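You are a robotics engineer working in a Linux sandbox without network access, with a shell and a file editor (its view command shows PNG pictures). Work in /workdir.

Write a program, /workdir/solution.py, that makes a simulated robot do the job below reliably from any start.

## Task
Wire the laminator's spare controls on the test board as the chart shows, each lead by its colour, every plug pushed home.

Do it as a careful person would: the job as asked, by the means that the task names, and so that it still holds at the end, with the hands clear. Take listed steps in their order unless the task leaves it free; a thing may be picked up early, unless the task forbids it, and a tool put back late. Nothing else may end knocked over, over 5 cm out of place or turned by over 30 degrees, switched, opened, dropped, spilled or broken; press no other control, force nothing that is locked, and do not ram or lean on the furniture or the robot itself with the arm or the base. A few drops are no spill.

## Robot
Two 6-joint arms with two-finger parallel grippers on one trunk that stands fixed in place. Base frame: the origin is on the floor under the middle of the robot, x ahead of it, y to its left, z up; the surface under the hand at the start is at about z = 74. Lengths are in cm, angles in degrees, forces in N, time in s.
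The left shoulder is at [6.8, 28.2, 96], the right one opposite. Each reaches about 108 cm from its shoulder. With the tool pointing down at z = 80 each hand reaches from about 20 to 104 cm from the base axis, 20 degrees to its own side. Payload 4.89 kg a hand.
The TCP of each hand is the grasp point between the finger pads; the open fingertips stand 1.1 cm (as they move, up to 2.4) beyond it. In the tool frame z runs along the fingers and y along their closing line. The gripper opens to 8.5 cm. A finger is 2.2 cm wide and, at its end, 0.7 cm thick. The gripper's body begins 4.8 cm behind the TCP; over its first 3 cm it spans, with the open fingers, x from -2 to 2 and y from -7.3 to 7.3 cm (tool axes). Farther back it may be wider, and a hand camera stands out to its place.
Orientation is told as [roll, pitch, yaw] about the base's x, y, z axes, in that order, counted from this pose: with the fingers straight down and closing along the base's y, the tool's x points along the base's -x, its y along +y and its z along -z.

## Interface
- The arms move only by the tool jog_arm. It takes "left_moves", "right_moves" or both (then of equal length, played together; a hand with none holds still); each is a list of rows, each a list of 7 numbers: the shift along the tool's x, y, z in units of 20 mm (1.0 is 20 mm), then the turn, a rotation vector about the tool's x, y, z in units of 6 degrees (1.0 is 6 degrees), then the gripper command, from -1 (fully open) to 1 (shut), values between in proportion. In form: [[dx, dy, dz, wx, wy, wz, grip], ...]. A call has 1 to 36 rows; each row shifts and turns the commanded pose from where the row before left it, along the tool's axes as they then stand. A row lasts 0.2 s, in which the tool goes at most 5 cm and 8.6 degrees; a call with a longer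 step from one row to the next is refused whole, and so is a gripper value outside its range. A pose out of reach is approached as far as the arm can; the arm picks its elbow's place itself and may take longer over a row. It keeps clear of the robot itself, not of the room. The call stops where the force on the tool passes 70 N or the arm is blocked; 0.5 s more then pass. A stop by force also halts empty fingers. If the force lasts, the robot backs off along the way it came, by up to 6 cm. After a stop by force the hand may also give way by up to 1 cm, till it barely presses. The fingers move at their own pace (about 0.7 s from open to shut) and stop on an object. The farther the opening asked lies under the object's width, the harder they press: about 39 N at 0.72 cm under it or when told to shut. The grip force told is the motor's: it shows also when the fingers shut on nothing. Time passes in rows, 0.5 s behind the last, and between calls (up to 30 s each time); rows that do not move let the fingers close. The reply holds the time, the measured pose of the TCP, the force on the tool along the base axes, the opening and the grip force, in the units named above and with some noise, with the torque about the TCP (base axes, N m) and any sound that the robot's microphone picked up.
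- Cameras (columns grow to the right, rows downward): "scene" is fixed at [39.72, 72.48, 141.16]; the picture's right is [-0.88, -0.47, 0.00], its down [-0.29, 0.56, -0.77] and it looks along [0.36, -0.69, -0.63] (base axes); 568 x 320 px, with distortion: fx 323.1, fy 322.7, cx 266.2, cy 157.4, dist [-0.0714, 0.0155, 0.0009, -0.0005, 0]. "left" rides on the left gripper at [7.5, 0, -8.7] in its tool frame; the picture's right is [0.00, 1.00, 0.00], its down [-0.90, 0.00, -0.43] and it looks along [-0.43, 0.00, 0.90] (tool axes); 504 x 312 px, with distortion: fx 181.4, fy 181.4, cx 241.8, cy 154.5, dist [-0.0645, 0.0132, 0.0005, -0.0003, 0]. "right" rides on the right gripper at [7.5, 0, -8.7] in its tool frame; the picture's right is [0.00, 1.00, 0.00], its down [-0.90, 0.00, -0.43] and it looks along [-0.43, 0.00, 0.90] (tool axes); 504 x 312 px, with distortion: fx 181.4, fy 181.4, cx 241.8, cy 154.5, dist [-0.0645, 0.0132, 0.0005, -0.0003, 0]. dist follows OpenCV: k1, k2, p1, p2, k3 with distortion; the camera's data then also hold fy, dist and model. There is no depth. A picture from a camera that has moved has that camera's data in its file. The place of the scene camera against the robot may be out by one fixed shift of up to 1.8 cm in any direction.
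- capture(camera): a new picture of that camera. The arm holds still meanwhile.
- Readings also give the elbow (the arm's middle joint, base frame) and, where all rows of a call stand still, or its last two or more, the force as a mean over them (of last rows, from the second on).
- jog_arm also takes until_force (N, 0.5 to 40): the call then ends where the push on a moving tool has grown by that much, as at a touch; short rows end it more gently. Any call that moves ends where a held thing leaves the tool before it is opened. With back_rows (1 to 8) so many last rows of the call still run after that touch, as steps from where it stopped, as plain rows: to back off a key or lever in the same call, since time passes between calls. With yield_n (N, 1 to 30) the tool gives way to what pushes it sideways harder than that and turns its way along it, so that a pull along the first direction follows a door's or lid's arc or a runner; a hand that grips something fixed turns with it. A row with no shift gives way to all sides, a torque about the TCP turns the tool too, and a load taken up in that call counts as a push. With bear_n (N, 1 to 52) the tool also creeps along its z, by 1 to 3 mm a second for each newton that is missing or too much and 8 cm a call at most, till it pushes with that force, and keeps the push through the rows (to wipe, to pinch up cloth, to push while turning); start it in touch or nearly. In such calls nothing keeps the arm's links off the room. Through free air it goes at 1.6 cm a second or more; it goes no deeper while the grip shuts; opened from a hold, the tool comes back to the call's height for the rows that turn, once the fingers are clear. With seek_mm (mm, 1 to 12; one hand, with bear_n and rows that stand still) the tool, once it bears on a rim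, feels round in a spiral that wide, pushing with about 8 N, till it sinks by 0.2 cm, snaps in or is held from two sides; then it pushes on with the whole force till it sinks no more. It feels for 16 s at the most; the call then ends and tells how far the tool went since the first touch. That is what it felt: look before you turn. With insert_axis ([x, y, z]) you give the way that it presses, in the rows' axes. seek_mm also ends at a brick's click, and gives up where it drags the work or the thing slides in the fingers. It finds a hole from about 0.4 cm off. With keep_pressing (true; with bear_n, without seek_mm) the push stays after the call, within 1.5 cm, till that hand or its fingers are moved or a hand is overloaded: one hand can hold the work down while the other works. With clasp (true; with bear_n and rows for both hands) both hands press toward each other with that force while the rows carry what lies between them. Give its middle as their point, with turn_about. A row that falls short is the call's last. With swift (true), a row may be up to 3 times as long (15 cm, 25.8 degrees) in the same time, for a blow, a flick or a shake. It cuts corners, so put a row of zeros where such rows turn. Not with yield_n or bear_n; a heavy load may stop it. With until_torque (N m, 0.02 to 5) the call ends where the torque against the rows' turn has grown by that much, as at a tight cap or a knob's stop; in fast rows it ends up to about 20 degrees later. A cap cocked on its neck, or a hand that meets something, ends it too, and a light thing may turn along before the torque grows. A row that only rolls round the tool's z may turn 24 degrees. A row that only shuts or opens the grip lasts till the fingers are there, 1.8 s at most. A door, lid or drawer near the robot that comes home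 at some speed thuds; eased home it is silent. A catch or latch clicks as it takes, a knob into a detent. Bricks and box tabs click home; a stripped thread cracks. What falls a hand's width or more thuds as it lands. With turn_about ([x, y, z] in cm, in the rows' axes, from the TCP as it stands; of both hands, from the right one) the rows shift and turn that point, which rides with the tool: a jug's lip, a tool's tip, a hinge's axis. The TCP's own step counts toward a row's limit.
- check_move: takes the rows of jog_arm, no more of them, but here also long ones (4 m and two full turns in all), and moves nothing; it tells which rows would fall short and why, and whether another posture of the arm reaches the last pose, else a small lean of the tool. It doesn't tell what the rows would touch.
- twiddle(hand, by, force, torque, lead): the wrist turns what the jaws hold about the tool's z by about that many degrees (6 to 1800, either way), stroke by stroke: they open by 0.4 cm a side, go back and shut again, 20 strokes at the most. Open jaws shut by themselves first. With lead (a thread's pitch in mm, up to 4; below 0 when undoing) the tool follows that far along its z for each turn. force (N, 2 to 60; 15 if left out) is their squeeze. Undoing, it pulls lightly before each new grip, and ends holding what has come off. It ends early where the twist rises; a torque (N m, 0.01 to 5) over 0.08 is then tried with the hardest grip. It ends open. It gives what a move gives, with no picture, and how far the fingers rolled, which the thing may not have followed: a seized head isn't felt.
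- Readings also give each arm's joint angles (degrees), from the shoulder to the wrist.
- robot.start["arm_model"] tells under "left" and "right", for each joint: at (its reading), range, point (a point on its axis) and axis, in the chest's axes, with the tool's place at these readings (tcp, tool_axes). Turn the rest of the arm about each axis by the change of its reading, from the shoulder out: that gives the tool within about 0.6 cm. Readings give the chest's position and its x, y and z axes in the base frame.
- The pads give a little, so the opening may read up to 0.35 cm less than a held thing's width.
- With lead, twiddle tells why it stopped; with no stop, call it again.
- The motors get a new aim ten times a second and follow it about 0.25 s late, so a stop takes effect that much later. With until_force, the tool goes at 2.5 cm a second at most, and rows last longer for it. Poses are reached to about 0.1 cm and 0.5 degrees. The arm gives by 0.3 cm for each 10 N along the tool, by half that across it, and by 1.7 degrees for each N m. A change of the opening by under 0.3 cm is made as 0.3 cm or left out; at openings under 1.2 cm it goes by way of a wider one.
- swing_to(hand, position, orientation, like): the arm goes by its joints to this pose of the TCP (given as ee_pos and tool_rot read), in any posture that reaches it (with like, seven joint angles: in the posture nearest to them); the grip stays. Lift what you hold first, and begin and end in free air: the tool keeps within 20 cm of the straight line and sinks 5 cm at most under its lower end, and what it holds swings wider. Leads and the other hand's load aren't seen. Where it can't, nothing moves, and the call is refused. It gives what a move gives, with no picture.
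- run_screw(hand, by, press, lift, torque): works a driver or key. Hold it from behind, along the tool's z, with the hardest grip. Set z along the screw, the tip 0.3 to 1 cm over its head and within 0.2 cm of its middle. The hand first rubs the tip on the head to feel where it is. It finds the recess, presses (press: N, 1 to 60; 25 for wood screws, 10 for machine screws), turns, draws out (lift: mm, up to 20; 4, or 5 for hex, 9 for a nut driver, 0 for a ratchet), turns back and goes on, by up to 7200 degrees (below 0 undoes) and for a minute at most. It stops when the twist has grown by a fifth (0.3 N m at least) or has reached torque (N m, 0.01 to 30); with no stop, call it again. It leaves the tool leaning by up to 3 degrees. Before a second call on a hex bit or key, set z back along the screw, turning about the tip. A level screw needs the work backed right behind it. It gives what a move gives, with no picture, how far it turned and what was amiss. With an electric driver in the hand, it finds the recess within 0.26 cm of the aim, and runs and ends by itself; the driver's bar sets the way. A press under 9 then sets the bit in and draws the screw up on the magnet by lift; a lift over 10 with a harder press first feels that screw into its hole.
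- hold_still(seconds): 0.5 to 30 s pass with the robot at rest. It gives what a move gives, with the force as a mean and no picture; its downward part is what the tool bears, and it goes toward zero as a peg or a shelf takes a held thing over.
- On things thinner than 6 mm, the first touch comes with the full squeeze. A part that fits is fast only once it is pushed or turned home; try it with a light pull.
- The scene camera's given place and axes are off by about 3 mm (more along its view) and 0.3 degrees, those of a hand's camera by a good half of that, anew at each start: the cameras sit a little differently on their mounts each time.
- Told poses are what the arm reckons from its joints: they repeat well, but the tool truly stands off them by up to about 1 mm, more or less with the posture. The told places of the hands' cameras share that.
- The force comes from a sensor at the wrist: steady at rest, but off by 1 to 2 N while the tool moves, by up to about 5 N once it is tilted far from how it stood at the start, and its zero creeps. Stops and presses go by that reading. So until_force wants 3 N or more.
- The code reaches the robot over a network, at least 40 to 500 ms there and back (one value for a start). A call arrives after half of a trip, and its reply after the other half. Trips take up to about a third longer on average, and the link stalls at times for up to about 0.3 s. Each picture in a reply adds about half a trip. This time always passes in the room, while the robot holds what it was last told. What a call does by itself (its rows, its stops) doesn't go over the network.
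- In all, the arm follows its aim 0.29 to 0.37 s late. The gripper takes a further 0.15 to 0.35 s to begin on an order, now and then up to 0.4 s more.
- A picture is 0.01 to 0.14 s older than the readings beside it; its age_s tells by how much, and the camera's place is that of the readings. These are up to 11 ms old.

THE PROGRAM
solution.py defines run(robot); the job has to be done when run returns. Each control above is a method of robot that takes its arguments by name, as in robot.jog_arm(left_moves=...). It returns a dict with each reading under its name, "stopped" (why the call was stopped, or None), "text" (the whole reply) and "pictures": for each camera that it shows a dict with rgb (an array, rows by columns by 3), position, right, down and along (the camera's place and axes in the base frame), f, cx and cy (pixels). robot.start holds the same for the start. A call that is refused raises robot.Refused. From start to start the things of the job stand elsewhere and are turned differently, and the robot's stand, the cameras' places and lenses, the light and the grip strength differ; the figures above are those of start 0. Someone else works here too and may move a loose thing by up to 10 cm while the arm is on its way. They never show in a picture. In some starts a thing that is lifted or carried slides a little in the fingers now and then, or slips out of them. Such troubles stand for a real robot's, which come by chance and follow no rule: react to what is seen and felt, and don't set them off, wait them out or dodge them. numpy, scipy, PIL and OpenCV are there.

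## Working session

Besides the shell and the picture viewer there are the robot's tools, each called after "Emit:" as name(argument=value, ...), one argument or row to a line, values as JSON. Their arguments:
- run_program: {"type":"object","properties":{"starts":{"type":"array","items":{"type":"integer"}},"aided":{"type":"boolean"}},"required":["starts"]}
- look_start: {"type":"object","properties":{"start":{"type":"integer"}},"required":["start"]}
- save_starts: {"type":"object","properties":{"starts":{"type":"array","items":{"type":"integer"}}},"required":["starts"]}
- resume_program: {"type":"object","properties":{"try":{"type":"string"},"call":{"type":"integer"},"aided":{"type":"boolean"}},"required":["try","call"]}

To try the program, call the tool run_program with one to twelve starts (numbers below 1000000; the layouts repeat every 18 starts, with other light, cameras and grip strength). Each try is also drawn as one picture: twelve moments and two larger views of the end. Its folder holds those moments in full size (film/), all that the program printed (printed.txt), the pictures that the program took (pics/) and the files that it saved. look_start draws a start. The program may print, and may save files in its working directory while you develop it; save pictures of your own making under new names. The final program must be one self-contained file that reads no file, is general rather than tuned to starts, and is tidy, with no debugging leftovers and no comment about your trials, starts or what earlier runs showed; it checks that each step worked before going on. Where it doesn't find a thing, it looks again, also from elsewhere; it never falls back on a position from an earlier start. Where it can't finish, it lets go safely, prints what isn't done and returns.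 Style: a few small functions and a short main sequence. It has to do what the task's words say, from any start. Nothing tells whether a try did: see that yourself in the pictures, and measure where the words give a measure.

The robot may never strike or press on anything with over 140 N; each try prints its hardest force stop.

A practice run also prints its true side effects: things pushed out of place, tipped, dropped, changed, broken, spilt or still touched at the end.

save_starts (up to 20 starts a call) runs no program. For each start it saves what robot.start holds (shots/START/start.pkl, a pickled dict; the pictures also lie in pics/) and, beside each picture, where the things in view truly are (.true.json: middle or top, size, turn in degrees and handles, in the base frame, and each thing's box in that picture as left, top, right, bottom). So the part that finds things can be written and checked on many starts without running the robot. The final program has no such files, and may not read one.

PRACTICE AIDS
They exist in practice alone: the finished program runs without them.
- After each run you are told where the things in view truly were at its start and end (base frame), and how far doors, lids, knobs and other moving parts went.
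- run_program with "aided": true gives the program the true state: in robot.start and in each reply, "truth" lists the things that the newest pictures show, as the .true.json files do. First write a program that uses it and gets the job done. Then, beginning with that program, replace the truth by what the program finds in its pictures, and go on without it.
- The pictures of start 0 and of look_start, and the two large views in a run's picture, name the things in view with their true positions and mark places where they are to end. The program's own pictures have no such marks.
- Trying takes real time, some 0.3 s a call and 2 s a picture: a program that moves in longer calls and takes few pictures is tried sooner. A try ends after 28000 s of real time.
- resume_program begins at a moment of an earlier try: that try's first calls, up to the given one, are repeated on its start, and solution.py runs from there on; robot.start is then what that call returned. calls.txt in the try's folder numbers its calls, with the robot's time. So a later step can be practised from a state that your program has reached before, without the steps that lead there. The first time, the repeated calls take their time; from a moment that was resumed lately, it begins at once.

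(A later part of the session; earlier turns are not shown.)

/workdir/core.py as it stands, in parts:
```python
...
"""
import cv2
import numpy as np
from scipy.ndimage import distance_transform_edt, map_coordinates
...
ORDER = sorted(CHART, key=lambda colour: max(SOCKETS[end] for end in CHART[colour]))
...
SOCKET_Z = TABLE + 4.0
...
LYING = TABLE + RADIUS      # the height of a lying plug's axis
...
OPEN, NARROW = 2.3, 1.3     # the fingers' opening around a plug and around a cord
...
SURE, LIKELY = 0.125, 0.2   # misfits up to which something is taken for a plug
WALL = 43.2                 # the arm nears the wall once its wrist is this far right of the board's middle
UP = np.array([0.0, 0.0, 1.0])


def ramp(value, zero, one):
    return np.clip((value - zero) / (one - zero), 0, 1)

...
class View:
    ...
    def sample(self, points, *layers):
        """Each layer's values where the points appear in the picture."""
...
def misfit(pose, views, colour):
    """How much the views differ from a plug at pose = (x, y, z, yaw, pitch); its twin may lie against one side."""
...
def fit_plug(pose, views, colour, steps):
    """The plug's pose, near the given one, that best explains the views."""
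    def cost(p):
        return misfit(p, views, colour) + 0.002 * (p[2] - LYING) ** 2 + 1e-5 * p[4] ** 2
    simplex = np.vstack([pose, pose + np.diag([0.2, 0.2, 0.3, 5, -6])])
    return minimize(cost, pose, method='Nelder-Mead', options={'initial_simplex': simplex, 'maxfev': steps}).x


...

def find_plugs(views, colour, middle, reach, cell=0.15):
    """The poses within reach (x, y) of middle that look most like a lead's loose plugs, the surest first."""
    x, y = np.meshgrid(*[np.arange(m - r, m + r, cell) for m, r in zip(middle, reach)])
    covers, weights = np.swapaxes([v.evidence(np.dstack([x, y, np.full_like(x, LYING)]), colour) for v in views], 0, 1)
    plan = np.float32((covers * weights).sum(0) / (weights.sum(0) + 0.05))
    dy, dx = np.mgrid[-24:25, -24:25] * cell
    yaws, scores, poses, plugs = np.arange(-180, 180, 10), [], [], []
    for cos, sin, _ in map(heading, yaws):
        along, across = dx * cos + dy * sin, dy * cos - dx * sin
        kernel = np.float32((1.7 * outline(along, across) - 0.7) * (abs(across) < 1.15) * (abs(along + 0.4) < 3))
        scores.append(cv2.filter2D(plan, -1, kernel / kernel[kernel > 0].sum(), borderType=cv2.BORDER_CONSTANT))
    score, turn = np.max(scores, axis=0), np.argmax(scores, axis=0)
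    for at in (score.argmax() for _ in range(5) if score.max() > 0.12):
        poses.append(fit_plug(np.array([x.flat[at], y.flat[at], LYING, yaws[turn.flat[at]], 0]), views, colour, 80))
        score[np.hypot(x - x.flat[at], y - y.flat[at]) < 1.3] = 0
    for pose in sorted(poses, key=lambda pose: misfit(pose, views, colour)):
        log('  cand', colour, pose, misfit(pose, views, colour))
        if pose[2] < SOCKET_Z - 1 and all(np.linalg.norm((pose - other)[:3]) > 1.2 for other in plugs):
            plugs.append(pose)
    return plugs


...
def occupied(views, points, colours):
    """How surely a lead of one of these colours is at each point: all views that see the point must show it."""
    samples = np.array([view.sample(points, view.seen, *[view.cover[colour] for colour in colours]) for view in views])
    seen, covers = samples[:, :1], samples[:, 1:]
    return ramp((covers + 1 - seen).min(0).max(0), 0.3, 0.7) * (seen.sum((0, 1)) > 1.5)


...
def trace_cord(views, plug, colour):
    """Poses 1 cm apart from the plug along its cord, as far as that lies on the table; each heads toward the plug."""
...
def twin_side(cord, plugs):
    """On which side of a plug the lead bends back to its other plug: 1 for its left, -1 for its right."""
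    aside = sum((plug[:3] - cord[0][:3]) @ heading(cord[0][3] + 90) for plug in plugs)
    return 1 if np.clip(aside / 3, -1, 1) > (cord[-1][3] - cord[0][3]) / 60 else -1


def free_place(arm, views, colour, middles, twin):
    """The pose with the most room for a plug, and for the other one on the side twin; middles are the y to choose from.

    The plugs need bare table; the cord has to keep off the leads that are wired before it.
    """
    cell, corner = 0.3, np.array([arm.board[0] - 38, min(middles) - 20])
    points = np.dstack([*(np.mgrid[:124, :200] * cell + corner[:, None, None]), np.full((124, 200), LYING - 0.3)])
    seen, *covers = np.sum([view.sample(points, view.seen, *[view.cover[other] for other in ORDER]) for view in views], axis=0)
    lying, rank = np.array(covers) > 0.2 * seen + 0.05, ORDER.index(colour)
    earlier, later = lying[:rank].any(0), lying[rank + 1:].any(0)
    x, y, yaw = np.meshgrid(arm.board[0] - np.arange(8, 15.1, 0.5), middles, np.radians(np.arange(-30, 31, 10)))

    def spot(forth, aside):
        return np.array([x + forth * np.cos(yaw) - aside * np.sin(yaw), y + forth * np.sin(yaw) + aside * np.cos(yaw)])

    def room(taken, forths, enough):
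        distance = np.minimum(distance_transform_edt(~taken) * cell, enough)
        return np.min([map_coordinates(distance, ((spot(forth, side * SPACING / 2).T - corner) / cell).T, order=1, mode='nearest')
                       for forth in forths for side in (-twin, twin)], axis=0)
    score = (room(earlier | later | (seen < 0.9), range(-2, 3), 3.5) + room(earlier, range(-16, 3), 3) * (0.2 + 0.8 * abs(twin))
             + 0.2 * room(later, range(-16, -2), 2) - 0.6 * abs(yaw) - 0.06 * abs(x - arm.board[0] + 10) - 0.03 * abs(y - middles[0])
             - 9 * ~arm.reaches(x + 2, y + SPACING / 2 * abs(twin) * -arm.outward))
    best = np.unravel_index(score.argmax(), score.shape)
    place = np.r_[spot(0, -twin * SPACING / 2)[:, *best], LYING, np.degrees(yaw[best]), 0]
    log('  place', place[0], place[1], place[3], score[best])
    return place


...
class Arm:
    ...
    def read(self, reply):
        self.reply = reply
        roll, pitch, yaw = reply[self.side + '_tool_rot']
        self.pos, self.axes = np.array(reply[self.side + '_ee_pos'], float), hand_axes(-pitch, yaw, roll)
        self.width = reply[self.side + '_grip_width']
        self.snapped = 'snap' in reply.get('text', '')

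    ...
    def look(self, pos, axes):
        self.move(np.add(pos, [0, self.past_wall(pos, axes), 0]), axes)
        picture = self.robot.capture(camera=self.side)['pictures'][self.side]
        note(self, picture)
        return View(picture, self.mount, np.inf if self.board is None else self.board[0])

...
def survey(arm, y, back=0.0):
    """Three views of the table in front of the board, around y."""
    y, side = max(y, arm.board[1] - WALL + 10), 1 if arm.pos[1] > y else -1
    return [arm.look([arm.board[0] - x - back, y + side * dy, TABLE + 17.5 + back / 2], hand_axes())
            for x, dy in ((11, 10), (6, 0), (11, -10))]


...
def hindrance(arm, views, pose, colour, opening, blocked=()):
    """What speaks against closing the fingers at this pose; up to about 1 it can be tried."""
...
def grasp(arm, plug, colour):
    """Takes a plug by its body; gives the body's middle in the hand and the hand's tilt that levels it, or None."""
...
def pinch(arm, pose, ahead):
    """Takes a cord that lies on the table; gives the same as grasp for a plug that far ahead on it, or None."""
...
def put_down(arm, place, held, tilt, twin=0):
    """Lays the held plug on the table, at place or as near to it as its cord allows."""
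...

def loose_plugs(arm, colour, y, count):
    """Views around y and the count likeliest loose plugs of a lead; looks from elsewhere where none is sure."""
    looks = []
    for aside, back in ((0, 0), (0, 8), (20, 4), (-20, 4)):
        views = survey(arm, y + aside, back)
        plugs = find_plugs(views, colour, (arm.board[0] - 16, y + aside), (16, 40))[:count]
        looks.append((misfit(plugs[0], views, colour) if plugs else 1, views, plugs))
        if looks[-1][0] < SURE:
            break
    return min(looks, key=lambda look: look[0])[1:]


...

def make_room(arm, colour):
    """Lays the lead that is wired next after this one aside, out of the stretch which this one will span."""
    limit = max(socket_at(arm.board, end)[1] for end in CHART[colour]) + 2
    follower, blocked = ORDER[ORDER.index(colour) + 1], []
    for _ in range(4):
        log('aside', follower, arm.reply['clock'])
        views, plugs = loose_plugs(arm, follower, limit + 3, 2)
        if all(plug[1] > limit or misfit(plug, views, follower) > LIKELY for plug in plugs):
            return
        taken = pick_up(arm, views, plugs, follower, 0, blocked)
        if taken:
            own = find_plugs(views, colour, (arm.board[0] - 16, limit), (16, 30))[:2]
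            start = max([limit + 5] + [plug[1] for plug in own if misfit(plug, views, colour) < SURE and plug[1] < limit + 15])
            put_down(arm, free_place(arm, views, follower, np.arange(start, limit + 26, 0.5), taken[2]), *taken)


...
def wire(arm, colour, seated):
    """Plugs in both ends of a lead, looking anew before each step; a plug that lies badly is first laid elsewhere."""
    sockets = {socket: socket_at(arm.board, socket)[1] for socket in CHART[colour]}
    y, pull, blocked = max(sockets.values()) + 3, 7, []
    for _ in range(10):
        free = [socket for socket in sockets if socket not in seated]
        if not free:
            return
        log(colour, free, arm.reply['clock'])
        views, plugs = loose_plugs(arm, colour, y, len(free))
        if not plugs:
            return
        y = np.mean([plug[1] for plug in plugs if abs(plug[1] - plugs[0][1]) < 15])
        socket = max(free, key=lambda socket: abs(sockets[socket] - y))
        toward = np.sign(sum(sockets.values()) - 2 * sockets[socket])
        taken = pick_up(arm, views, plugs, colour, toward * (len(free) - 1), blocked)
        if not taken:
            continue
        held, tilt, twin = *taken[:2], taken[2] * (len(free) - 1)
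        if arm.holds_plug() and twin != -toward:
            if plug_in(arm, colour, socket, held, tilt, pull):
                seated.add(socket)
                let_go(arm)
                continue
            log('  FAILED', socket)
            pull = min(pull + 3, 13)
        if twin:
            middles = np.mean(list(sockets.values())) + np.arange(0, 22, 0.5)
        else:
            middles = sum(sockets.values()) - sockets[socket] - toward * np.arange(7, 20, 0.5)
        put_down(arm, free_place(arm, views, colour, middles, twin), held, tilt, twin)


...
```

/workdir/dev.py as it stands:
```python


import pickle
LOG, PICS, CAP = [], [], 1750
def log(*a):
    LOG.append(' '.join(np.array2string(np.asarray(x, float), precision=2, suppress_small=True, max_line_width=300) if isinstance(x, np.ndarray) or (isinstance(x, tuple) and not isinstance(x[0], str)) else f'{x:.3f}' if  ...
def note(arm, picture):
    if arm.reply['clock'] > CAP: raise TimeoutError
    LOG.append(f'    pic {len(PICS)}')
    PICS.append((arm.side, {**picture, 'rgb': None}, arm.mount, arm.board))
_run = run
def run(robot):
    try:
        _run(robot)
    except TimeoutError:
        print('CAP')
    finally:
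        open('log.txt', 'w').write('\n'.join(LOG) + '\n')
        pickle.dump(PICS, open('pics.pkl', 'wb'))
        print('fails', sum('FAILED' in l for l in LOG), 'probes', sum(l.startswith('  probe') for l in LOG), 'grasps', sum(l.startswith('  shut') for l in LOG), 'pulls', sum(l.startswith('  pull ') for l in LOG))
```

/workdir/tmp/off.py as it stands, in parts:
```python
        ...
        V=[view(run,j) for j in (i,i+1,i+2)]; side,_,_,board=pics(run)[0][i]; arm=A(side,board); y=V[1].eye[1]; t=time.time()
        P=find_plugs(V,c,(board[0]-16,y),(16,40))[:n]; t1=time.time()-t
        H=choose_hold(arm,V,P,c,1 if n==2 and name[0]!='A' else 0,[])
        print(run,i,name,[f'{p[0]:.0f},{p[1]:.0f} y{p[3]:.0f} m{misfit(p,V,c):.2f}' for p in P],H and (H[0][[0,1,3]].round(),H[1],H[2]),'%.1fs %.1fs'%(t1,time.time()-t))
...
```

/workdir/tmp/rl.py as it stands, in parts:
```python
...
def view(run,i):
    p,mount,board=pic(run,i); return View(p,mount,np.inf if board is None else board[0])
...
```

View /workdir/tmp/a.png

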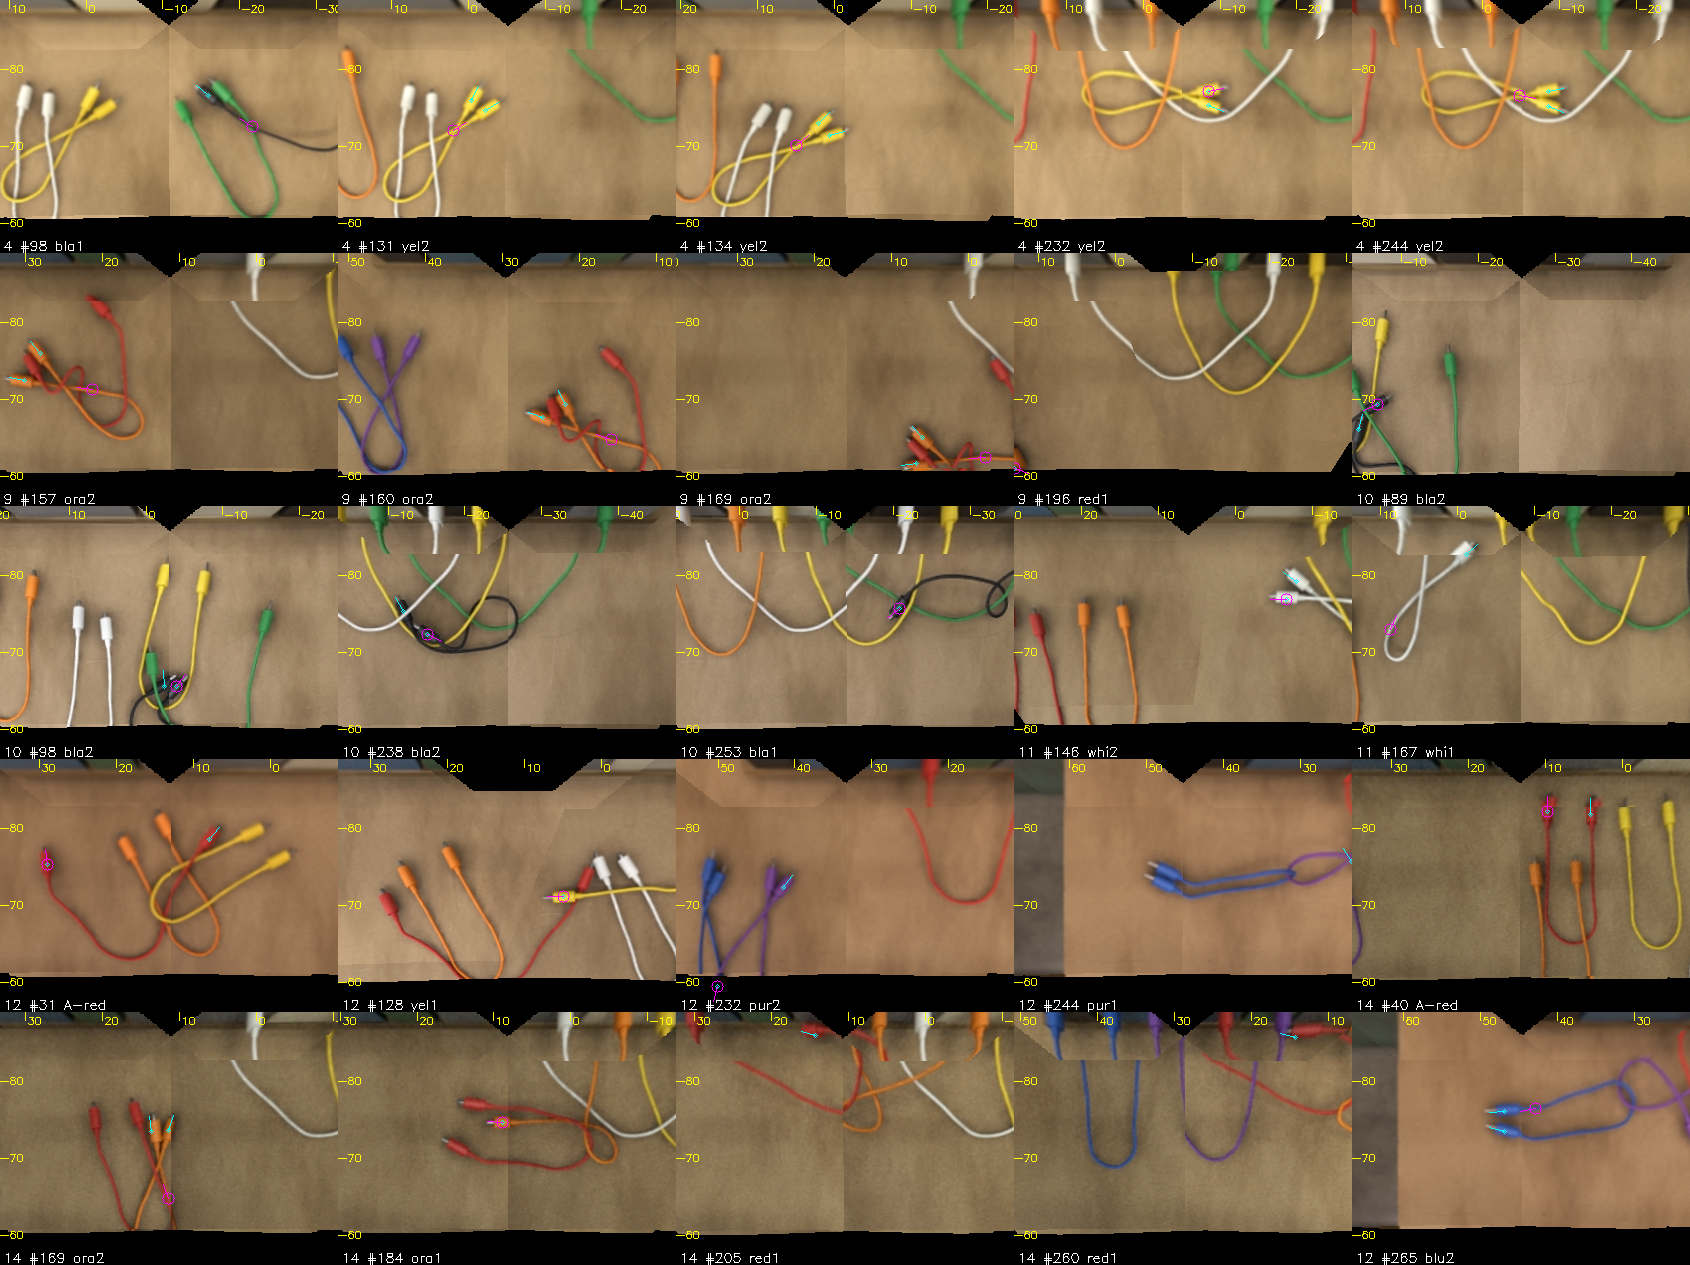

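```bash
cd /workdir && cat > tmp/ed.py <<'EOF'
s=open('/workdir/core.py').read()
def cut(a,b):
    i=s.index(a); j=s.index(b,i); return s[i:j]
def swap(old,new):
    global s
    assert s.count(old)==1,(s.count(old),old[:60]); s=s.replace(old,new)
def done():
    open('/workdir/core.py','w').write(s); open('/workdir/solution.py','w').write(s+open('/workdir/dev.py').read()); compile(s,'core','exec')
EOF
sed -i 's/CAP = \[\], \[\], 1750/CAP = [], [], 2600/' dev.py
cd tmp && python - <<'EOF'
from ed import *
swap('''def find_plugs(views, colour, middle, reach, cell=0.15):
    """The poses within reach (x, y) of middle that look most like a lead's loose plugs, the surest first."""''',
'''def find_plugs(views, colour, middle, reach, count, cell=0.15):
    """Up to count loose plugs of a lead within reach (x, y) of middle, the surest first, and poses on its other pieces."""''')
swap("for _ in range(5) if score.max() > 0.12):\n        poses.append(fit_plug(np.array([x.flat[at], y.flat[at], LYING, yaws[turn.flat[at]], 0]), views, colour, 80))\n        score[np.hypot(x - x.flat[at], y - y.flat[at]) < 1.3] = 0",
"for _ in range(7) if score.max() > 0.06):\n        pieces.append(np.array([x.flat[at], y.flat[at], LYING, yaws[turn.flat[at]], 0]))\n        score[np.hypot(x - x.flat[at], y - y.flat[at]) < (1.3 if score.max() > 0.2 else 4)] = 0")
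swap("yaws, scores, poses, plugs =","yaws, scores, pieces, plugs =")
swap('''    for pose in sorted(poses, key=lambda pose: misfit(pose, views, colour)):
        log('  cand', colour, pose, misfit(pose, views, colour))
        if pose[2] < SOCKET_Z - 1 and all(np.linalg.norm((pose - other)[:3]) > 1.2 for other in plugs):
            plugs.append(pose)
    return plugs
''','''    for pose in sorted((fit_plug(piece, views, colour, 80) for piece in pieces), key=lambda pose: misfit(pose, views, colour)):
        log('  cand', colour, pose, misfit(pose, views, colour))
        on_table = pose[2] < SOCKET_Z - 1 and max(view.sample(pose[None, :3], view.seen)[0] for view in views) > 0.5
        if on_table and misfit(pose, views, colour) < LIKELY and all(np.linalg.norm((pose - other)[:3]) > 1.2 for other in plugs):
            plugs.append(pose)
    return plugs[:count], pieces
''')
swap(cut("def loose_plugs(","def make_room("),'''def find_lead(arm, colour, y, count):
    """Looks for a lead's count loose plugs around y, and from elsewhere while it is sure of none."""
    looks = []
    for aside, back in ((0, 0), (0, 8), (20, 4), (-20, 4)):
        views = survey(arm, y + aside, back)
        lead = Lead(colour, views, *find_plugs(views, colour, (arm.board[0] - 16, y + aside), (16, 40), count))
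        looks.append((misfit(lead.plugs[0], views, colour) if lead.plugs else 9 - len(lead.pieces), lead))
        if looks[-1][0] < SURE:
            break
    return min(looks, key=lambda look: look[0])[1]


def choose_hold(arm, lead, wish, blocked):
    """The best place to take a lead: its pose, how far behind a plug it is (None if too far) and that plug's twin side.

    A plug's body is best, and most of all one with its twin on the side wish, if that is given.
    """
    colour, views, plugs, pieces = lead

    def pinching(pose):
        there = occupied(views, pose[:3] - np.outer([0.5, 0.3, 0.1], UP), [colour]).max()
        return 2 * (hindrance(arm, views, pose, colour, NARROW, blocked) + 1 - there)
    options = []
    for plug in plugs:
        cord = trace_cord(views, plug, colour)
        twin, costs = twin_side(cord, plugs), [pinching(pose) for pose in cord[4:10]]
        body = hindrance(arm, views, plug, colour, OPEN, blocked) + 20 * (misfit(plug, views, colour) > SURE) + (twin == -wish)
        options.append((body + 0.05 * np.minimum(costs, 1).sum(), plug, 0, twin))
        options += [(0.8 + 0.1 * back + cost, cord[back], back, twin) for back, cost in enumerate(costs, 4)]
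        log('  crowd', body, twin, len(cord))
    if min([option[0] for option in options] + [20]) > 4:
        for pose in (pose for start in plugs + pieces for pose in trace_cord(views, start, colour)[4:-1]):
            pose[3] = (pose[3] + 90) % 180 - 90
            options.append((3.5 + 0.1 * np.linalg.norm((pose - (plugs + pieces)[0])[:2]) + pinching(pose), pose, None, 0))
    cost, *hold = min(options, key=lambda option: option[0], default=[20])
    log('  hold', cost, *hold)
    return hold if cost < 20 else None


def pick_up(arm, lead, wish, blocked):
    """Takes a lead at or near a plug and gives (held, tilt, twin side), or draws a piece of its cord into the open."""
    hold = choose_hold(arm, lead, wish, blocked)
    if not hold:
        return None
    pose, back, twin = hold
    blocked.append(pose)
    grip = grasp(arm, pose, lead.colour) if back == 0 else pinch(arm, pose, back or 0)
    if grip and back is None:
        away = (pose - (lead.plugs + lead.pieces)[0])[:2]
        x, y = pose[:2] + 5 * away / np.linalg.norm(away)
        put_down(arm, np.array([np.clip(x, arm.board[0] - 20, arm.board[0] - 9), y, *pose[2:]]), *grip)
    elif grip:
        return *grip, twin


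''')
swap('''        views, plugs = loose_plugs(arm, follower, limit + 3, 2)
        if all(plug[1] > limit or misfit(plug, views, follower) > LIKELY for plug in plugs):
            return
        taken = pick_up(arm, views, plugs, follower, 0, blocked)
        if taken:
            own = find_plugs(views, colour, (arm.board[0] - 16, limit), (16, 30))[:2]
            start = max([limit + 5] + [plug[1] for plug in own if misfit(plug, views, colour) < SURE and plug[1] < limit + 15])
            put_down(arm, free_place(arm, views, follower, np.arange(start, limit + 26, 0.5), taken[2]), *taken)
''','''        lead = find_lead(arm, follower, limit + 3, 2)
        if all(plug[1] > limit for plug in lead.plugs):
            return
        taken = pick_up(arm, lead, 0, blocked)
        if taken:
            own = find_plugs(lead.views, colour, (arm.board[0] - 16, limit), (16, 15), 2)[0]
            start = max([limit + 5] + [plug[1] for plug in own])
            put_down(arm, free_place(arm, lead, np.arange(start, limit + 26, 0.5), taken[2]), *taken)
''')
swap('''        views, plugs = loose_plugs(arm, colour, y, len(free))
        if not plugs:
            return
        y = np.mean([plug[1] for plug in plugs if abs(plug[1] - plugs[0][1]) < 15])
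''','''        lead = find_lead(arm, colour, y, len(free))
        if not lead.pieces:
            return
        y = np.mean([pose[1] for pose in lead.plugs or lead.pieces])
''')
swap("taken = pick_up(arm, views, plugs, colour, toward * (len(free) - 1), blocked)","taken = pick_up(arm, lead, toward * (len(free) - 1), blocked)")
swap("put_down(arm, free_place(arm, views, colour, middles, twin), held, tilt, twin)","put_down(arm, free_place(arm, lead, middles, twin), held, tilt, twin)")
swap("def free_place(arm, views, colour, middles, twin):","def free_place(arm, lead, middles, twin):")
swap("for other in ORDER]) for view in views], axis=0)\n    lying, rank = np.array(covers) > 0.2 * seen + 0.05, ORDER.index(colour)","for other in ORDER]) for view in lead.views], axis=0)\n    lying, rank = np.array(covers) > 0.2 * seen + 0.05, ORDER.index(lead.colour)")
swap('import cv2\n','from collections import namedtuple\n\nimport cv2\n')
swap("UP = np.array([0.0, 0.0, 1.0])\n","UP = np.array([0.0, 0.0, 1.0])\n\n# What is seen of a lead. Plugs and pieces are poses: (x, y, z, yaw, pitch).\nLead = namedtuple('Lead', 'colour views plugs pieces')\n")
done()
EOF
sed -i 's/P=find_plugs(V,c,(board\[0\]-16,y),(16,40))\[:n\]/P,Q=find_plugs(V,c,(board[0]-16,y),(16,40),n)/; s/H=choose_hold(arm,V,P,c,/H=choose_hold(arm,Lead(c,V,P,Q),/' off.py
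python off.py 010_12:232,244,250 010_14:205,260 010_9:196 010_10:89,253 010_11:146,167; python -m pyflakes ../core.py 2>&1 | grep -v -E "'log'|'note'" | head
```

```text
010_start12 232 pur2 ['72,42 y-37 m0.06', '73,43 y-7 m0.07'] (array([ 67.,  46., -40.]), 7, 1) 0.7s 0.9s
010_start12 244 pur1 ['76,23 y31 m0.15'] (array([ 73.,  28., -74.]), None, 0) 0.7s 1.7s
010_start12 250 pur1 ['76,23 y-101 m0.11'] (array([  76.,   23., -101.]), 0, -1) 0.7s 0.8s
010_start14 205 red1 ['86,14 y74 m0.04'] (array([77., 16., 65.]), None, 0) 0.7s 1.1s
010_start14 260 red1 ['76,14 y73 m0.19'] (array([77., 14., 65.]), None, 0) 0.7s 1.7s
010_start9 196 red1 ['68,16 y-158 m0.14'] (array([ 63.,  16., -18.]), None, 0) 0.7s 2.0s
010_start10 89 bla2 ['69,-7 y110 m0.07', '66,-4 y-14 m0.11'] (array([ 69.,  -7., 110.]), 0, 1) 0.7s 0.7s
010_start10 253 bla1 ['76,-21 y130 m0.07'] (array([ 76., -21., 130.]), 0, -1) 0.7s 0.7s
010_start11 146 whi2 ['77,-7 y92 m0.03', '79,-8 y53 m0.04'] (array([77., -7., 92.]), 0, 1) 0.7s 2.6s
010_start11 167 whi1 ['83,-1 y-48 m0.03'] (array([ 77.,   6., -45.]), 9, -1) 0.7s 2.0s
python3.13: No module named pyflakes
```

Emit:
run_program(
  starts=[36,40,42,43,45,46,48,49,50,51,52,53],
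)

```text
start 36: the program ran to its end; ended at 1269 s after 730 calls; force stops 0; side effects: none; picture: runs/015_start36/film.png
truly, at the start (base frame, cm): blue lead middle [69.6, 33.1, 74.3]; blue plug middle [80.1, 30.7, 74.7], turned -118.0 degrees; blue plug middle [77.5, 25.7, 74.7], turned -118.0 degrees; purple lead middle [63.9, 43.4, 74.3]; purple plug middle [74.6, 43.5, 74.7], turned -104.0 degrees; purple plug middle [73.2, 38.1, 74.7], turned -104.0 degrees; red lead middle [67.4, 5.9, 74.3]; red plug middle [77.6, 8.3, 74.7], turned -93.0 degrees; red plug middle [77.3, 2.7, 74.7], turned -93.0 degrees; orange lead middle [71.5, 13.1, 74.3]; orange plug middle [81.1, 17.3, 74.7], turned -82.0 degrees; orange plug middle [81.9, 11.7, 74.7], turned -82.0 degrees; white lead middle [64.6, -9.2, 74.4]; white plug middle [74.7, -11.3, 74.7], turned -116.0 degrees; white plug middle [72.5, -16.4, 74.7], turned -120.0 degrees; yellow lead middle [65.6, -4.0, 74.4]
truly, at the end (base frame, cm): blue lead middle [75.7, 38.4, 76.1]; blue plug middle [85.8, 41.7, 78.0], turned -90.0 degrees; blue plug middle [85.8, 35.3, 78.0], turned -90.0 degrees; purple lead middle [75.9, 24.9, 76.1]; purple plug middle [85.8, 30.5, 78.0], turned -90.0 degrees; purple plug middle [85.8, 19.4, 78.0], turned -90.0 degrees; red lead middle [76.0, 19.4, 76.0]; red plug middle [85.6, 25.7, 78.0], turned -90.0 degrees; red plug middle [85.6, 13.0, 78.0], turned -90.0 degrees; orange lead middle [75.9, 2.5, 76.1]; orange plug middle [85.6, 8.2, 78.0], turned -90.0 degrees; orange plug middle [85.6, -3.0, 78.0], turned -90.0 degrees; white lead middle [77.3, -7.7, 76.4]; white plug middle [85.6, 3.4, 78.0], turned -90.0 degrees; white plug middle [85.6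, -18.9, 78.0], turned -91.0 degrees; yellow lead middle [76.4, -15.8, 76.0]
fails 0 probes 21 grasps 21 pulls 0

start 40: the program ran to its end; ended at 1332 s after 668 calls; force stops 0; side effects: none; picture: runs/015_start40/film.png
truly, at the start (base frame, cm): blue lead middle [63.8, 30.4, 74.3]; blue plug middle [74.4, 32.5, 74.7], turned -93.0 degrees; blue plug middle [74.1, 27.0, 74.7], turned -93.0 degrees; purple lead middle [67.3, 44.5, 74.3]; purple plug middle [77.7, 46.7, 74.7], turned -93.0 degrees; purple plug middle [77.4, 41.1, 74.7], turned -93.0 degrees; red lead middle [70.4, 2.9, 74.3]; red plug middle [80.0, 7.3, 74.7], turned -81.0 degrees; red plug middle [80.8, 1.7, 74.7], turned -81.0 degrees; orange lead middle [70.2, 15.3, 74.3]; orange plug middle [79.2, 20.6, 74.7], turned -75.0 degrees; orange plug middle [80.7, 15.2, 74.7], turned -75.0 degrees; white lead middle [65.7, -11.8, 74.4]; white plug middle [75.9, -12.5, 74.7], turned -110.0 degrees; white plug middle [74.7, -17.7, 74.7], turned -108.0 degrees; yellow lead middle [68.7, -6.1, 74.4]
truly, at the end (base frame, cm): blue lead middle [75.7, 38.4, 76.1]; blue plug middle [85.9, 41.7, 78.0], turned -90.0 degrees; blue plug middle [85.9, 35.3, 78.0], turned -90.0 degrees; purple lead middle [75.9, 24.9, 76.1]; purple plug middle [85.9, 30.5, 78.0], turned -90.0 degrees; purple plug middle [85.9, 19.3, 78.0], turned -90.0 degrees; red lead middle [76.0, 19.3, 76.0]; red plug middle [85.6, 25.7, 78.0], turned -90.0 degrees; red plug middle [85.6, 13.0, 78.0], turned -90.0 degrees; orange lead middle [75.9, 2.5, 76.1]; orange plug middle [85.6, 8.1, 78.0], turned -90.0 degrees; orange plug middle [85.6, -3.0, 78.0], turned -90.0 degrees; white lead middle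 [77.3, -7.8, 76.4]; white plug middle [85.6, 3.3, 78.0], turned -90.0 degrees; white plug middle [85.6, -19.0, 78.0], turned -91.0 degrees; yellow lead middle [76.4, -15.8, 76.0]
fails 0 probes 16 grasps 20 pulls 0

start 42: the program ran to its end; ended at 1492 s after 691 calls; force stops 0; side effects: none; picture: runs/015_start42/film.png
truly, at the start (base frame, cm): blue lead middle [69.8, 24.5, 74.5]; blue plug middle [78.8, 30.6, 74.7], turned -68.0 degrees; blue plug middle [80.4, 25.3, 74.7], turned -72.0 degrees; purple lead middle [69.9, 43.3, 74.3]; purple plug middle [80.5, 42.2, 74.7], turned -111.0 degrees; purple plug middle [78.5, 37.0, 74.7], turned -111.0 degrees; red lead middle [70.6, 12.1, 74.3]; red plug middle [81.0, 10.6, 74.7], turned -114.0 degrees; red plug middle [78.7, 5.5, 74.7], turned -115.0 degrees; orange lead middle [72.2, 19.2, 74.3]; orange plug middle [82.5, 20.3, 74.7], turned -98.0 degrees; orange plug middle [81.8, 15.2, 74.7], turned -96.0 degrees; white lead middle [64.3, -15.9, 74.4]; white plug middle [73.5, -10.6, 74.7], turned -75.0 degrees; white plug middle [74.9, -16.0, 74.7], turned -77.0 degrees; yellow lead middle [71.4, -6.7, 74.3]
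truly, at the end (base frame, cm): blue lead middle [75.7, 38.4, 76.1]; blue plug middle [85.9, 41.7, 78.0], turned -90.0 degrees; blue plug middle [85.9, 35.3, 78.0], turned -90.0 degrees; purple lead middle [75.9, 24.9, 76.1]; purple plug middle [85.9, 30.5, 78.0], turned -90.0 degrees; purple plug middle [85.8, 19.3, 78.0], turned -90.0 degrees; red lead middle [76.0, 19.3, 76.0]; red plug middle [85.6, 25.7, 78.0], turned -90.0 degrees; red plug middle [85.6, 13.0, 78.0], turned -90.0 degrees; orange lead middle [75.9, 2.5, 76.1]; orange plug middle [85.6, 8.2, 78.0], turned -90.0 degrees; orange plug middle [85.6, -3.0, 78.0], turned -90.0 degrees; white lead middle [77.3, -7.8, 76.5]; white plug middle [85.6, 3.4, 78.0], turned -90.0 degrees; white plug middle [85.6, -19.0, 78.0], turned -90.0 degrees; yellow lead middle [76.4, -15.8, 76.0]
fails 0 probes 16 grasps 19 pulls 0

start 43: the program ran to its end; ended at 1387 s after 687 calls; force stops 0; side effects: none; picture: runs/015_start43/film.png
truly, at the start (base frame, cm): blue lead middle [63.0, 26.4, 74.3]; blue plug middle [72.9, 30.5, 74.7], turned -83.0 degrees; blue plug middle [73.6, 24.9, 74.7], turned -83.0 degrees; purple lead middle [62.9, 42.1, 74.3]; purple plug middle [73.6, 43.0, 74.7], turned -101.0 degrees; purple plug middle [72.6, 37.5, 74.7], turned -101.0 degrees; red lead middle [69.4, 9.1, 74.3]; red plug middle [80.0, 10.3, 74.7], turned -98.0 degrees; red plug middle [78.9, 4.8, 74.7], turned -100.0 degrees; orange lead middle [70.8, 17.0, 74.3]; orange plug middle [80.4, 21.0, 74.7], turned -82.0 degrees; orange plug middle [81.3, 15.5, 74.7], turned -83.0 degrees; white lead middle [70.5, -20.9, 74.3]; white plug middle [79.1, -14.6, 74.7], turned -69.0 degrees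; white plug middle [80.9, -19.9, 74.7], turned -69.0 degrees; yellow lead middle [70.7, -5.9, 74.3]
truly, at the end (base frame, cm): blue lead middle [75.7, 38.4, 76.1]; blue plug middle [85.9, 41.7, 78.0], turned -90.0 degrees; blue plug middle [85.9, 35.3, 78.0], turned -90.0 degrees; purple lead middle [75.9, 24.9, 76.1]; purple plug middle [85.9, 30.5, 78.0], turned -90.0 degrees; purple plug middle [85.8, 19.3, 78.0], turned -90.0 degrees; red lead middle [76.0, 19.3, 76.0]; red plug middle [85.6, 25.7, 78.0], turned -90.0 degrees; red plug middle [85.6, 13.0, 78.0], turned -90.0 degrees; orange lead middle [75.9, 2.5, 76.0]; orange plug middle [85.6, 8.2, 78.0], turned -90.0 degrees; orange plug middle [85.6, -3.0, 78.0], turned -90.0 degrees; white lead middle [77.4, -7.9, 76.3]; white plug middle [85.6, 3.4, 78.0], turned -90.0 degrees; white plug middle [85.6, -19.0, 78.0], turned -91.0 degrees; yellow lead middle [76.4, -15.8, 76.1]
fails 0 probes 16 grasps 20 pulls 0

start 45: the program ran to its end; ended at 2243 s after 1001 calls; force stops 0; side effects: none; picture: runs/015_start45/film.png
truly, at the start (base frame, cm): blue lead middle [67.7, 33.0, 74.4]; blue plug middle [78.3, 31.3, 74.7], turned -112.0 degrees; blue plug middle [76.4, 26.7, 74.7], turned -111.0 degrees; purple lead middle [67.3, 39.6, 74.4]; purple plug middle [77.0, 44.1, 74.7], turned -81.0 degrees; purple plug middle [77.9, 38.5, 74.7], turned -81.0 degrees; red lead middle [69.1, 10.8, 74.4]; red plug middle [79.5, 8.7, 74.7], turned -117.0 degrees; red plug middle [76.7, 3.8, 74.7], turned -116.0 degrees; orange lead middle [67.8, 10.9, 74.5]; orange plug middle [74.2, 18.8, 74.7], turned -55.0 degrees; orange plug middle [76.8, 15.9, 74.7], turned -51.0 degrees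; white lead middle [69.3, -10.6, 74.3]; white plug middle [79.5, -13.1, 74.7], turned -119.0 degrees; white plug middle [76.8, -18.0, 74.7], turned -120.0 degrees; yellow lead middle [63.7, -0.4, 74.3]
truly, at the end (base frame, cm): blue lead middle [75.7, 38.5, 76.1]; blue plug middle [85.9, 41.7, 78.0], turned -90.0 degrees; blue plug middle [85.9, 35.3, 78.0], turned -90.0 degrees; purple lead middle [77.2, 26.2, 76.7]; purple plug middle [85.8, 30.5, 78.0], turned 91.0 degrees; purple plug middle [85.8, 19.3, 78.0], turned 90.0 degrees; red lead middle [76.1, 19.3, 75.9]; red plug middle [85.6, 25.7, 78.0], turned -90.0 degrees; red plug middle [85.6, 13.0, 78.0], turned -90.0 degrees; orange lead middle [76.0, 2.6, 76.5]; orange plug middle [85.6, -3.0, 77.9], turned 90.0 degrees; orange plug middle [85.6, 8.1, 78.0], turned 90.0 degrees; white lead middle [77.3, -7.8, 76.5]; white plug middle [85.6, 3.4, 78.0], turned -90.0 degrees; white plug middle [85.6, -19.0, 78.0], turned -90.0 degrees; yellow lead middle [76.4, -15.9, 76.1]
fails 0 probes 18 grasps 26 pulls 0

start 46: the program ran to its end; ended at 1283 s after 689 calls; force stops 0; side effects: none; picture: runs/015_start46/film.png
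truly, at the start (base frame, cm): blue lead middle [69.9, 31.5, 74.3]; blue plug middle [80.6, 33.1, 74.7], turned -97.0 degrees; blue plug middle [79.9, 27.5, 74.7], turned -97.0 degrees; purple lead middle [61.4, 38.0, 74.2]; purple plug middle [70.9, 42.9, 74.7], turned -78.0 degrees; purple plug middle [72.1, 37.4, 74.7], turned -78.0 degrees; red lead middle [66.5, 4.9, 74.6]; red plug middle [74.6, 9.9, 74.8], turned 132.0 degrees; red plug middle [76.6, 5.8, 74.7], turned 90.0 degrees; orange lead middle [68.3, 15.5, 74.3]; orange plug middle [77.8, 19.9, 74.7], turned -81.0 degrees; orange plug middle [78.7, 14.4, 74.7], turned -81.0 degrees; white lead middle [59.8, -17.8, 74.1]; white plug middle [68.2, -11.5, 74.7], turned -69.0 degrees; white plug middle [70.3, -16.7, 74.7], turned -69.0 degrees; yellow lead middle [69.9, -3.6, 74.3]
truly, at the end (base frame, cm): blue lead middle [75.7, 38.4, 76.1]; blue plug middle [85.8, 41.7, 78.0], turned -90.0 degrees; blue plug middle [85.8, 35.3, 78.0], turned -90.0 degrees; purple lead middle [75.9, 24.8, 76.2]; purple plug middle [85.8, 30.5, 78.0], turned -90.0 degrees; purple plug middle [85.8, 19.4, 78.0], turned -90.0 degrees; red lead middle [76.2, 19.6, 76.2]; red plug middle [85.6, 13.0, 78.0], turned 90.0 degrees; red plug middle [85.6, 25.7, 78.0], turned 90.0 degrees; orange lead middle [75.9, 2.5, 76.1]; orange plug middle [85.6, 8.2, 78.0], turned -90.0 degrees; orange plug middle [85.6, -3.0, 78.0], turned -90.0 degrees; white lead middle [77.3, -7.8, 76.4]; white plug middle [85.6, 3.4, 78.0], turned -90.0 degrees; white plug middle [85.6, -18.9, 78.0], turned -91.0 degrees; yellow lead middle [76.4, -15.8, 76.1]
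fails 0 probes 16 grasps 20 pulls 0

start 48: the program ran to its end; ended at 1270 s after 730 calls; force stops 0; side effects: none; picture: runs/015_start48/film.png
truly, at the start (base frame, cm): blue lead middle [72.4, 35.3, 74.3]; blue plug middle [82.4, 31.3, 74.7], turned -127.0 degrees; blue plug middle [79.0, 26.8, 74.7], turned -127.0 degrees; purple lead middle [63.4, 38.9, 74.3]; purple plug middle [74.0, 40.4, 74.7], turned -98.0 degrees; purple plug middle [73.3, 35.0, 74.7], turned -96.0 degrees; red lead middle [70.1, 8.2, 74.6]; red plug middle [80.5, 9.7, 74.7], turned -94.0 degrees; red plug middle [79.9, 4.2, 74.7], turned -100.0 degrees; orange lead middle [69.9, 11.5, 74.3]; orange plug middle [77.3, 18.7, 74.7], turned -61.0 degrees; orange plug middle [80.2, 14.0, 74.7], turned -62.0 degrees; white lead middle [64.9, -18.9, 74.3]; white plug middle [73.6, -12.9, 74.7], turned -71.0 degrees; white plug middle [75.4, -18.1, 74.7], turned -71.0 degrees; yellow lead middle [69.9, 1.6, 74.5]
truly, at the end (base frame, cm): blue lead middle [75.7, 38.4, 76.0]; blue plug middle [85.9, 41.7, 78.0], turned -90.0 degrees; blue plug middle [85.9, 35.3, 78.0], turned -90.0 degrees; purple lead middle [75.9, 24.8, 76.1]; purple plug middle [85.9, 30.5, 78.0], turned -90.0 degrees; purple plug middle [85.8, 19.3, 78.0], turned -90.0 degrees; red lead middle [76.0, 19.3, 76.0]; red plug middle [85.6, 25.7, 78.0], turned -90.0 degrees; red plug middle [85.6, 13.0, 78.0], turned -90.0 degrees; orange lead middle [75.9, 2.5, 76.1]; orange plug middle [85.6, 8.2, 78.0], turned -90.0 degrees; orange plug middle [85.6, -3.0, 78.0], turned -90.0 degrees; white lead middle [77.3, -7.8, 76.4]; white plug middle [85.6, 3.4, 78.0], turned -90.0 degrees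; white plug middle [85.6, -19.0, 78.0], turned -90.0 degrees; yellow lead middle [76.4, -15.9, 76.1]
fails 0 probes 16 grasps 20 pulls 0

start 49: the program ran to its end; ended at 1391 s after 706 calls; force stops 0; side effects: none; picture: runs/015_start49/film.png
truly, at the start (base frame, cm): blue lead middle [62.8, 26.8, 74.3]; blue plug middle [73.2, 29.8, 74.7], turned -89.0 degrees; blue plug middle [73.3, 24.2, 74.7], turned -89.0 degrees; purple lead middle [71.7, 46.3, 74.3]; purple plug middle [82.2, 44.7, 74.7], turned -114.0 degrees; purple plug middle [80.0, 39.6, 74.7], turned -114.0 degrees; red lead middle [70.6, -0.2, 74.4]; red plug middle [77.8, 7.5, 74.7], turned -59.0 degrees; red plug middle [80.7, 2.7, 74.7], turned -58.0 degrees; orange lead middle [69.5, 15.3, 74.3]; orange plug middle [79.5, 18.5, 74.7], turned -88.0 degrees; orange plug middle [79.7, 12.9, 74.7], turned -88.0 degrees; white lead middle [64.3, -17.2, 74.3]; white plug middle [74.0, -13.1, 74.7], turned -82.0 degrees; white plug middle [74.7, -18.6, 74.7], turned -82.0 degrees; yellow lead middle [69.2, -4.9, 74.4]
truly, at the end (base frame, cm): blue lead middle [75.7, 38.5, 76.1]; blue plug middle [85.9, 41.7, 78.0], turned -90.0 degrees; blue plug middle [85.9, 35.3, 78.0], turned -90.0 degrees; purple lead middle [75.9, 24.8, 76.1]; purple plug middle [85.9, 30.5, 78.0], turned -90.0 degrees; purple plug middle [85.8, 19.3, 78.0], turned -90.0 degrees; red lead middle [76.0, 19.2, 76.0]; red plug middle [85.6, 25.7, 78.0], turned -90.0 degrees; red plug middle [85.6, 13.0, 78.0], turned -90.0 degrees; orange lead middle [75.9, 2.5, 76.1]; orange plug middle [85.6, 8.2, 78.0], turned -90.0 degrees; orange plug middle [85.6, -3.0, 78.0], turned -90.0 degrees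; white lead middle [77.4, -7.3, 76.5]; white plug middle [85.6, 3.4, 78.0], turned -90.0 degrees; white plug middle [85.6, -19.0, 78.0], turned -90.0 degrees; yellow lead middle [76.4, -15.8, 76.1]
fails 0 probes 16 grasps 20 pulls 0

start 50: the program ran to its end; ended at 1472 s after 825 calls; force stops 0; side effects: none; picture: runs/015_start50/film.png
truly, at the start (base frame, cm): blue lead middle [61.5, 24.8, 74.2]; blue plug middle [70.5, 30.6, 74.7], turned -72.0 degrees; blue plug middle [72.2, 25.3, 74.7], turned -72.0 degrees; purple lead middle [69.3, 36.9, 74.3]; purple plug middle [78.1, 42.9, 74.7], turned -71.0 degrees; purple plug middle [80.0, 37.6, 74.7], turned -71.0 degrees; red lead middle [71.9, 6.8, 74.3]; red plug middle [82.1, 9.7, 74.7], turned -90.0 degrees; red plug middle [81.8, 4.1, 74.7], turned -89.0 degrees; orange lead middle [64.0, 7.6, 74.4]; orange plug middle [73.9, 11.1, 74.7], turned -84.0 degrees; orange plug middle [74.2, 5.9, 74.7], turned -86.0 degrees; white lead middle [65.5, -13.1, 74.3]; white plug middle [76.0, -14.1, 74.7], turned -111.0 degrees; white plug middle [74.0, -19.3, 74.7], turned -111.0 degrees; yellow lead middle [71.3, -4.1, 74.3]
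truly, at the end (base frame, cm): blue lead middle [75.7, 38.6, 76.1]; blue plug middle [85.9, 41.7, 78.0], turned -90.0 degrees; blue plug middle [85.9, 35.3, 78.0], turned -90.0 degrees; purple lead middle [75.9, 24.8, 76.1]; purple plug middle [85.9, 30.5, 78.0], turned -90.0 degrees; purple plug middle [85.9, 19.3, 78.0], turned -90.0 degrees; red lead middle [76.0, 19.3, 76.0]; red plug middle [85.6, 25.7, 78.0], turned -90.0 degrees; red plug middle [85.6, 13.0, 78.0], turned -90.0 degrees; orange lead middle [75.9, 2.5, 76.0]; orange plug middle [85.6, 8.2, 78.0], turned -90.0 degrees; orange plug middle [85.6, -3.0, 78.0], turned -90.0 degrees; white lead middle [77.3, -7.8, 76.4]; white plug middle [85.6, 3.4, 78.0], turned -91.0 degrees; white plug middle [85.6, -19.0, 78.0], turned -90.0 degrees; yellow lead middle [76.4, -15.8, 76.1]
fails 1 probes 50 grasps 21 pulls 0

start 51: the program ran to its end; ended at 1175 s after 687 calls; force stops 0; side effects: none; picture: runs/015_start51/film.png
truly, at the start (base frame, cm): blue lead middle [61.4, 20.5, 74.2]; blue plug middle [71.5, 23.6, 74.7], turned -90.0 degrees; blue plug middle [72.0, 18.5, 74.7], turned -87.0 degrees; purple lead middle [59.8, 40.9, 74.2]; purple plug middle [70.4, 42.5, 74.7], turned -97.0 degrees; purple plug middle [69.8, 36.9, 74.7], turned -97.0 degrees; red lead middle [67.7, 3.5, 74.3]; red plug middle [76.4, 9.5, 74.7], turned -71.0 degrees; red plug middle [78.2, 4.2, 74.7], turned -71.0 degrees; orange lead middle [67.5, 19.5, 74.5]; orange plug middle [78.8, 21.4, 74.7], turned -92.0 degrees; orange plug middle [75.9, 14.2, 74.7], turned -100.0 degrees; white lead middle [62.9, -12.7, 74.3]; white plug middle [73.4, -11.2, 74.7], turned -97.0 degrees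; white plug middle [72.6, -16.8, 74.7], turned -97.0 degrees; yellow lead middle [72.3, -5.0, 74.3]
truly, at the end (base frame, cm): blue lead middle [75.8, 37.6, 76.2]; blue plug middle [85.9, 41.7, 78.0], turned -91.0 degrees; blue plug middle [85.9, 35.3, 78.0], turned -90.0 degrees; purple lead middle [75.9, 24.9, 76.1]; purple plug middle [85.9, 30.5, 78.0], turned -90.0 degrees; purple plug middle [85.9, 19.3, 78.0], turned -90.0 degrees; red lead middle [76.0, 19.3, 76.0]; red plug middle [85.6, 25.7, 78.0], turned -90.0 degrees; red plug middle [85.6, 13.0, 78.0], turned -90.0 degrees; orange lead middle [75.9, 2.5, 76.1]; orange plug middle [85.6, 8.2, 78.0], turned -90.0 degrees; orange plug middle [85.6, -3.0, 78.0], turned -90.0 degrees; white lead middle [77.3, -7.8, 76.4]; white plug middle [85.6, 3.4, 78.0], turned -90.0 degrees; white plug middle [85.6, -19.0, 78.0], turned -90.0 degrees; yellow lead middle [76.4, -15.8, 76.0]
fails 0 probes 16 grasps 20 pulls 0

start 52: the program ran to its end; ended at 1278 s after 668 calls; force stops 0; side effects: none; picture: runs/015_start52/film.png
truly, at the start (base frame, cm): blue lead middle [68.1, 31.7, 74.3]; blue plug middle [78.7, 30.1, 74.7], turned -113.0 degrees; blue plug middle [76.5, 25.0, 74.7], turned -114.0 degrees; purple lead middle [66.3, 40.9, 74.3]; purple plug middle [76.0, 45.5, 74.7], turned -79.0 degrees; purple plug middle [77.0, 40.0, 74.7], turned -79.0 degrees; red lead middle [67.9, 13.1, 74.6]; red plug middle [77.9, 10.2, 74.8], turned -124.0 degrees; red plug middle [75.1, 5.1, 74.7], turned -122.0 degrees; orange lead middle [68.0, 14.0, 74.3]; orange plug middle [75.6, 20.2, 74.7], turned -74.0 degrees; orange plug middle [79.2, 14.9, 74.7], turned -72.0 degrees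; white lead middle [61.2, -9.8, 74.2]; white plug middle [70.4, -4.7, 74.7], turned -76.0 degrees; white plug middle [71.7, -10.1, 74.7], turned -76.0 degrees; yellow lead middle [72.6, -5.1, 74.3]
truly, at the end (base frame, cm): blue lead middle [75.7, 38.4, 76.1]; blue plug middle [85.9, 41.7, 78.0], turned -90.0 degrees; blue plug middle [85.8, 35.3, 78.0], turned -90.0 degrees; purple lead middle [75.9, 24.8, 76.1]; purple plug middle [85.9, 30.5, 78.0], turned -90.0 degrees; purple plug middle [85.9, 19.3, 78.0], turned -90.0 degrees; red lead middle [76.0, 19.3, 76.0]; red plug middle [85.6, 25.7, 78.0], turned -90.0 degrees; red plug middle [85.6, 13.0, 78.0], turned -90.0 degrees; orange lead middle [75.9, 2.5, 76.1]; orange plug middle [85.6, 8.1, 78.0], turned -90.0 degrees; orange plug middle [85.6, -3.0, 78.0], turned -90.0 degrees; white lead middle [77.3, -7.8, 76.4]; white plug middle [85.6, 3.4, 78.0], turned -90.0 degrees; white plug middle [85.6, -19.0, 78.0], turned -91.0 degrees; yellow lead middle [76.4, -15.8, 76.0]
fails 0 probes 16 grasps 20 pulls 0

start 53: the program ran to its end; ended at 1182 s after 695 calls; force stops 0; side effects: none; picture: runs/015_start53/film.png
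truly, at the start (base frame, cm): blue lead middle [70.7, 30.6, 74.3]; blue plug middle [81.4, 29.8, 74.7], turned -109.0 degrees; blue plug middle [79.6, 24.5, 74.7], turned -109.0 degrees; purple lead middle [69.7, 40.9, 74.3]; purple plug middle [79.6, 45.0, 74.7], turned -82.0 degrees; purple plug middle [80.3, 39.5, 74.7], turned -82.0 degrees; red lead middle [66.3, 4.3, 74.3]; red plug middle [76.1, 7.9, 74.7], turned -86.0 degrees; red plug middle [76.6, 2.3, 74.7], turned -86.0 degrees; orange lead middle [70.2, 18.5, 74.3]; orange plug middle [80.5, 20.0, 74.7], turned -97.0 degrees; orange plug middle [79.9, 14.5, 74.7], turned -97.0 degrees; white lead middle [64.3, -20.8, 74.3]; white plug middle [72.5, -14.2, 74.7], turned -66.0 degrees; white plug middle [74.8, -19.3, 74.7], turned -66.0 degrees; yellow lead middle [71.9, -9.2, 74.3]
truly, at the end (base frame, cm): blue lead middle [75.7, 38.4, 76.1]; blue plug middle [85.9, 41.7, 78.0], turned -90.0 degrees; blue plug middle [85.9, 35.3, 78.0], turned -90.0 degrees; purple lead middle [75.9, 24.8, 76.1]; purple plug middle [85.8, 30.5, 78.0], turned -90.0 degrees; purple plug middle [85.9, 19.3, 78.0], turned -90.0 degrees; red lead middle [76.0, 19.4, 76.0]; red plug middle [85.6, 25.7, 78.0], turned -90.0 degrees; red plug middle [85.6, 13.0, 77.9], turned -90.0 degrees; orange lead middle [75.9, 2.5, 76.0]; orange plug middle [85.6, 8.1, 78.0], turned -90.0 degrees; orange plug middle [85.6, -3.0, 78.0], turned -90.0 degrees; white lead middle [77.3, -7.9, 76.4]; white plug middle [85.6, 3.3, 78.0], turned -90.0 degrees; white plug middle [85.6, -19.0, 78.0], turned -91.0 degrees; yellow lead middle [76.4, -15.9, 76.0]
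fails 0 probes 16 grasps 21 pulls 0
```

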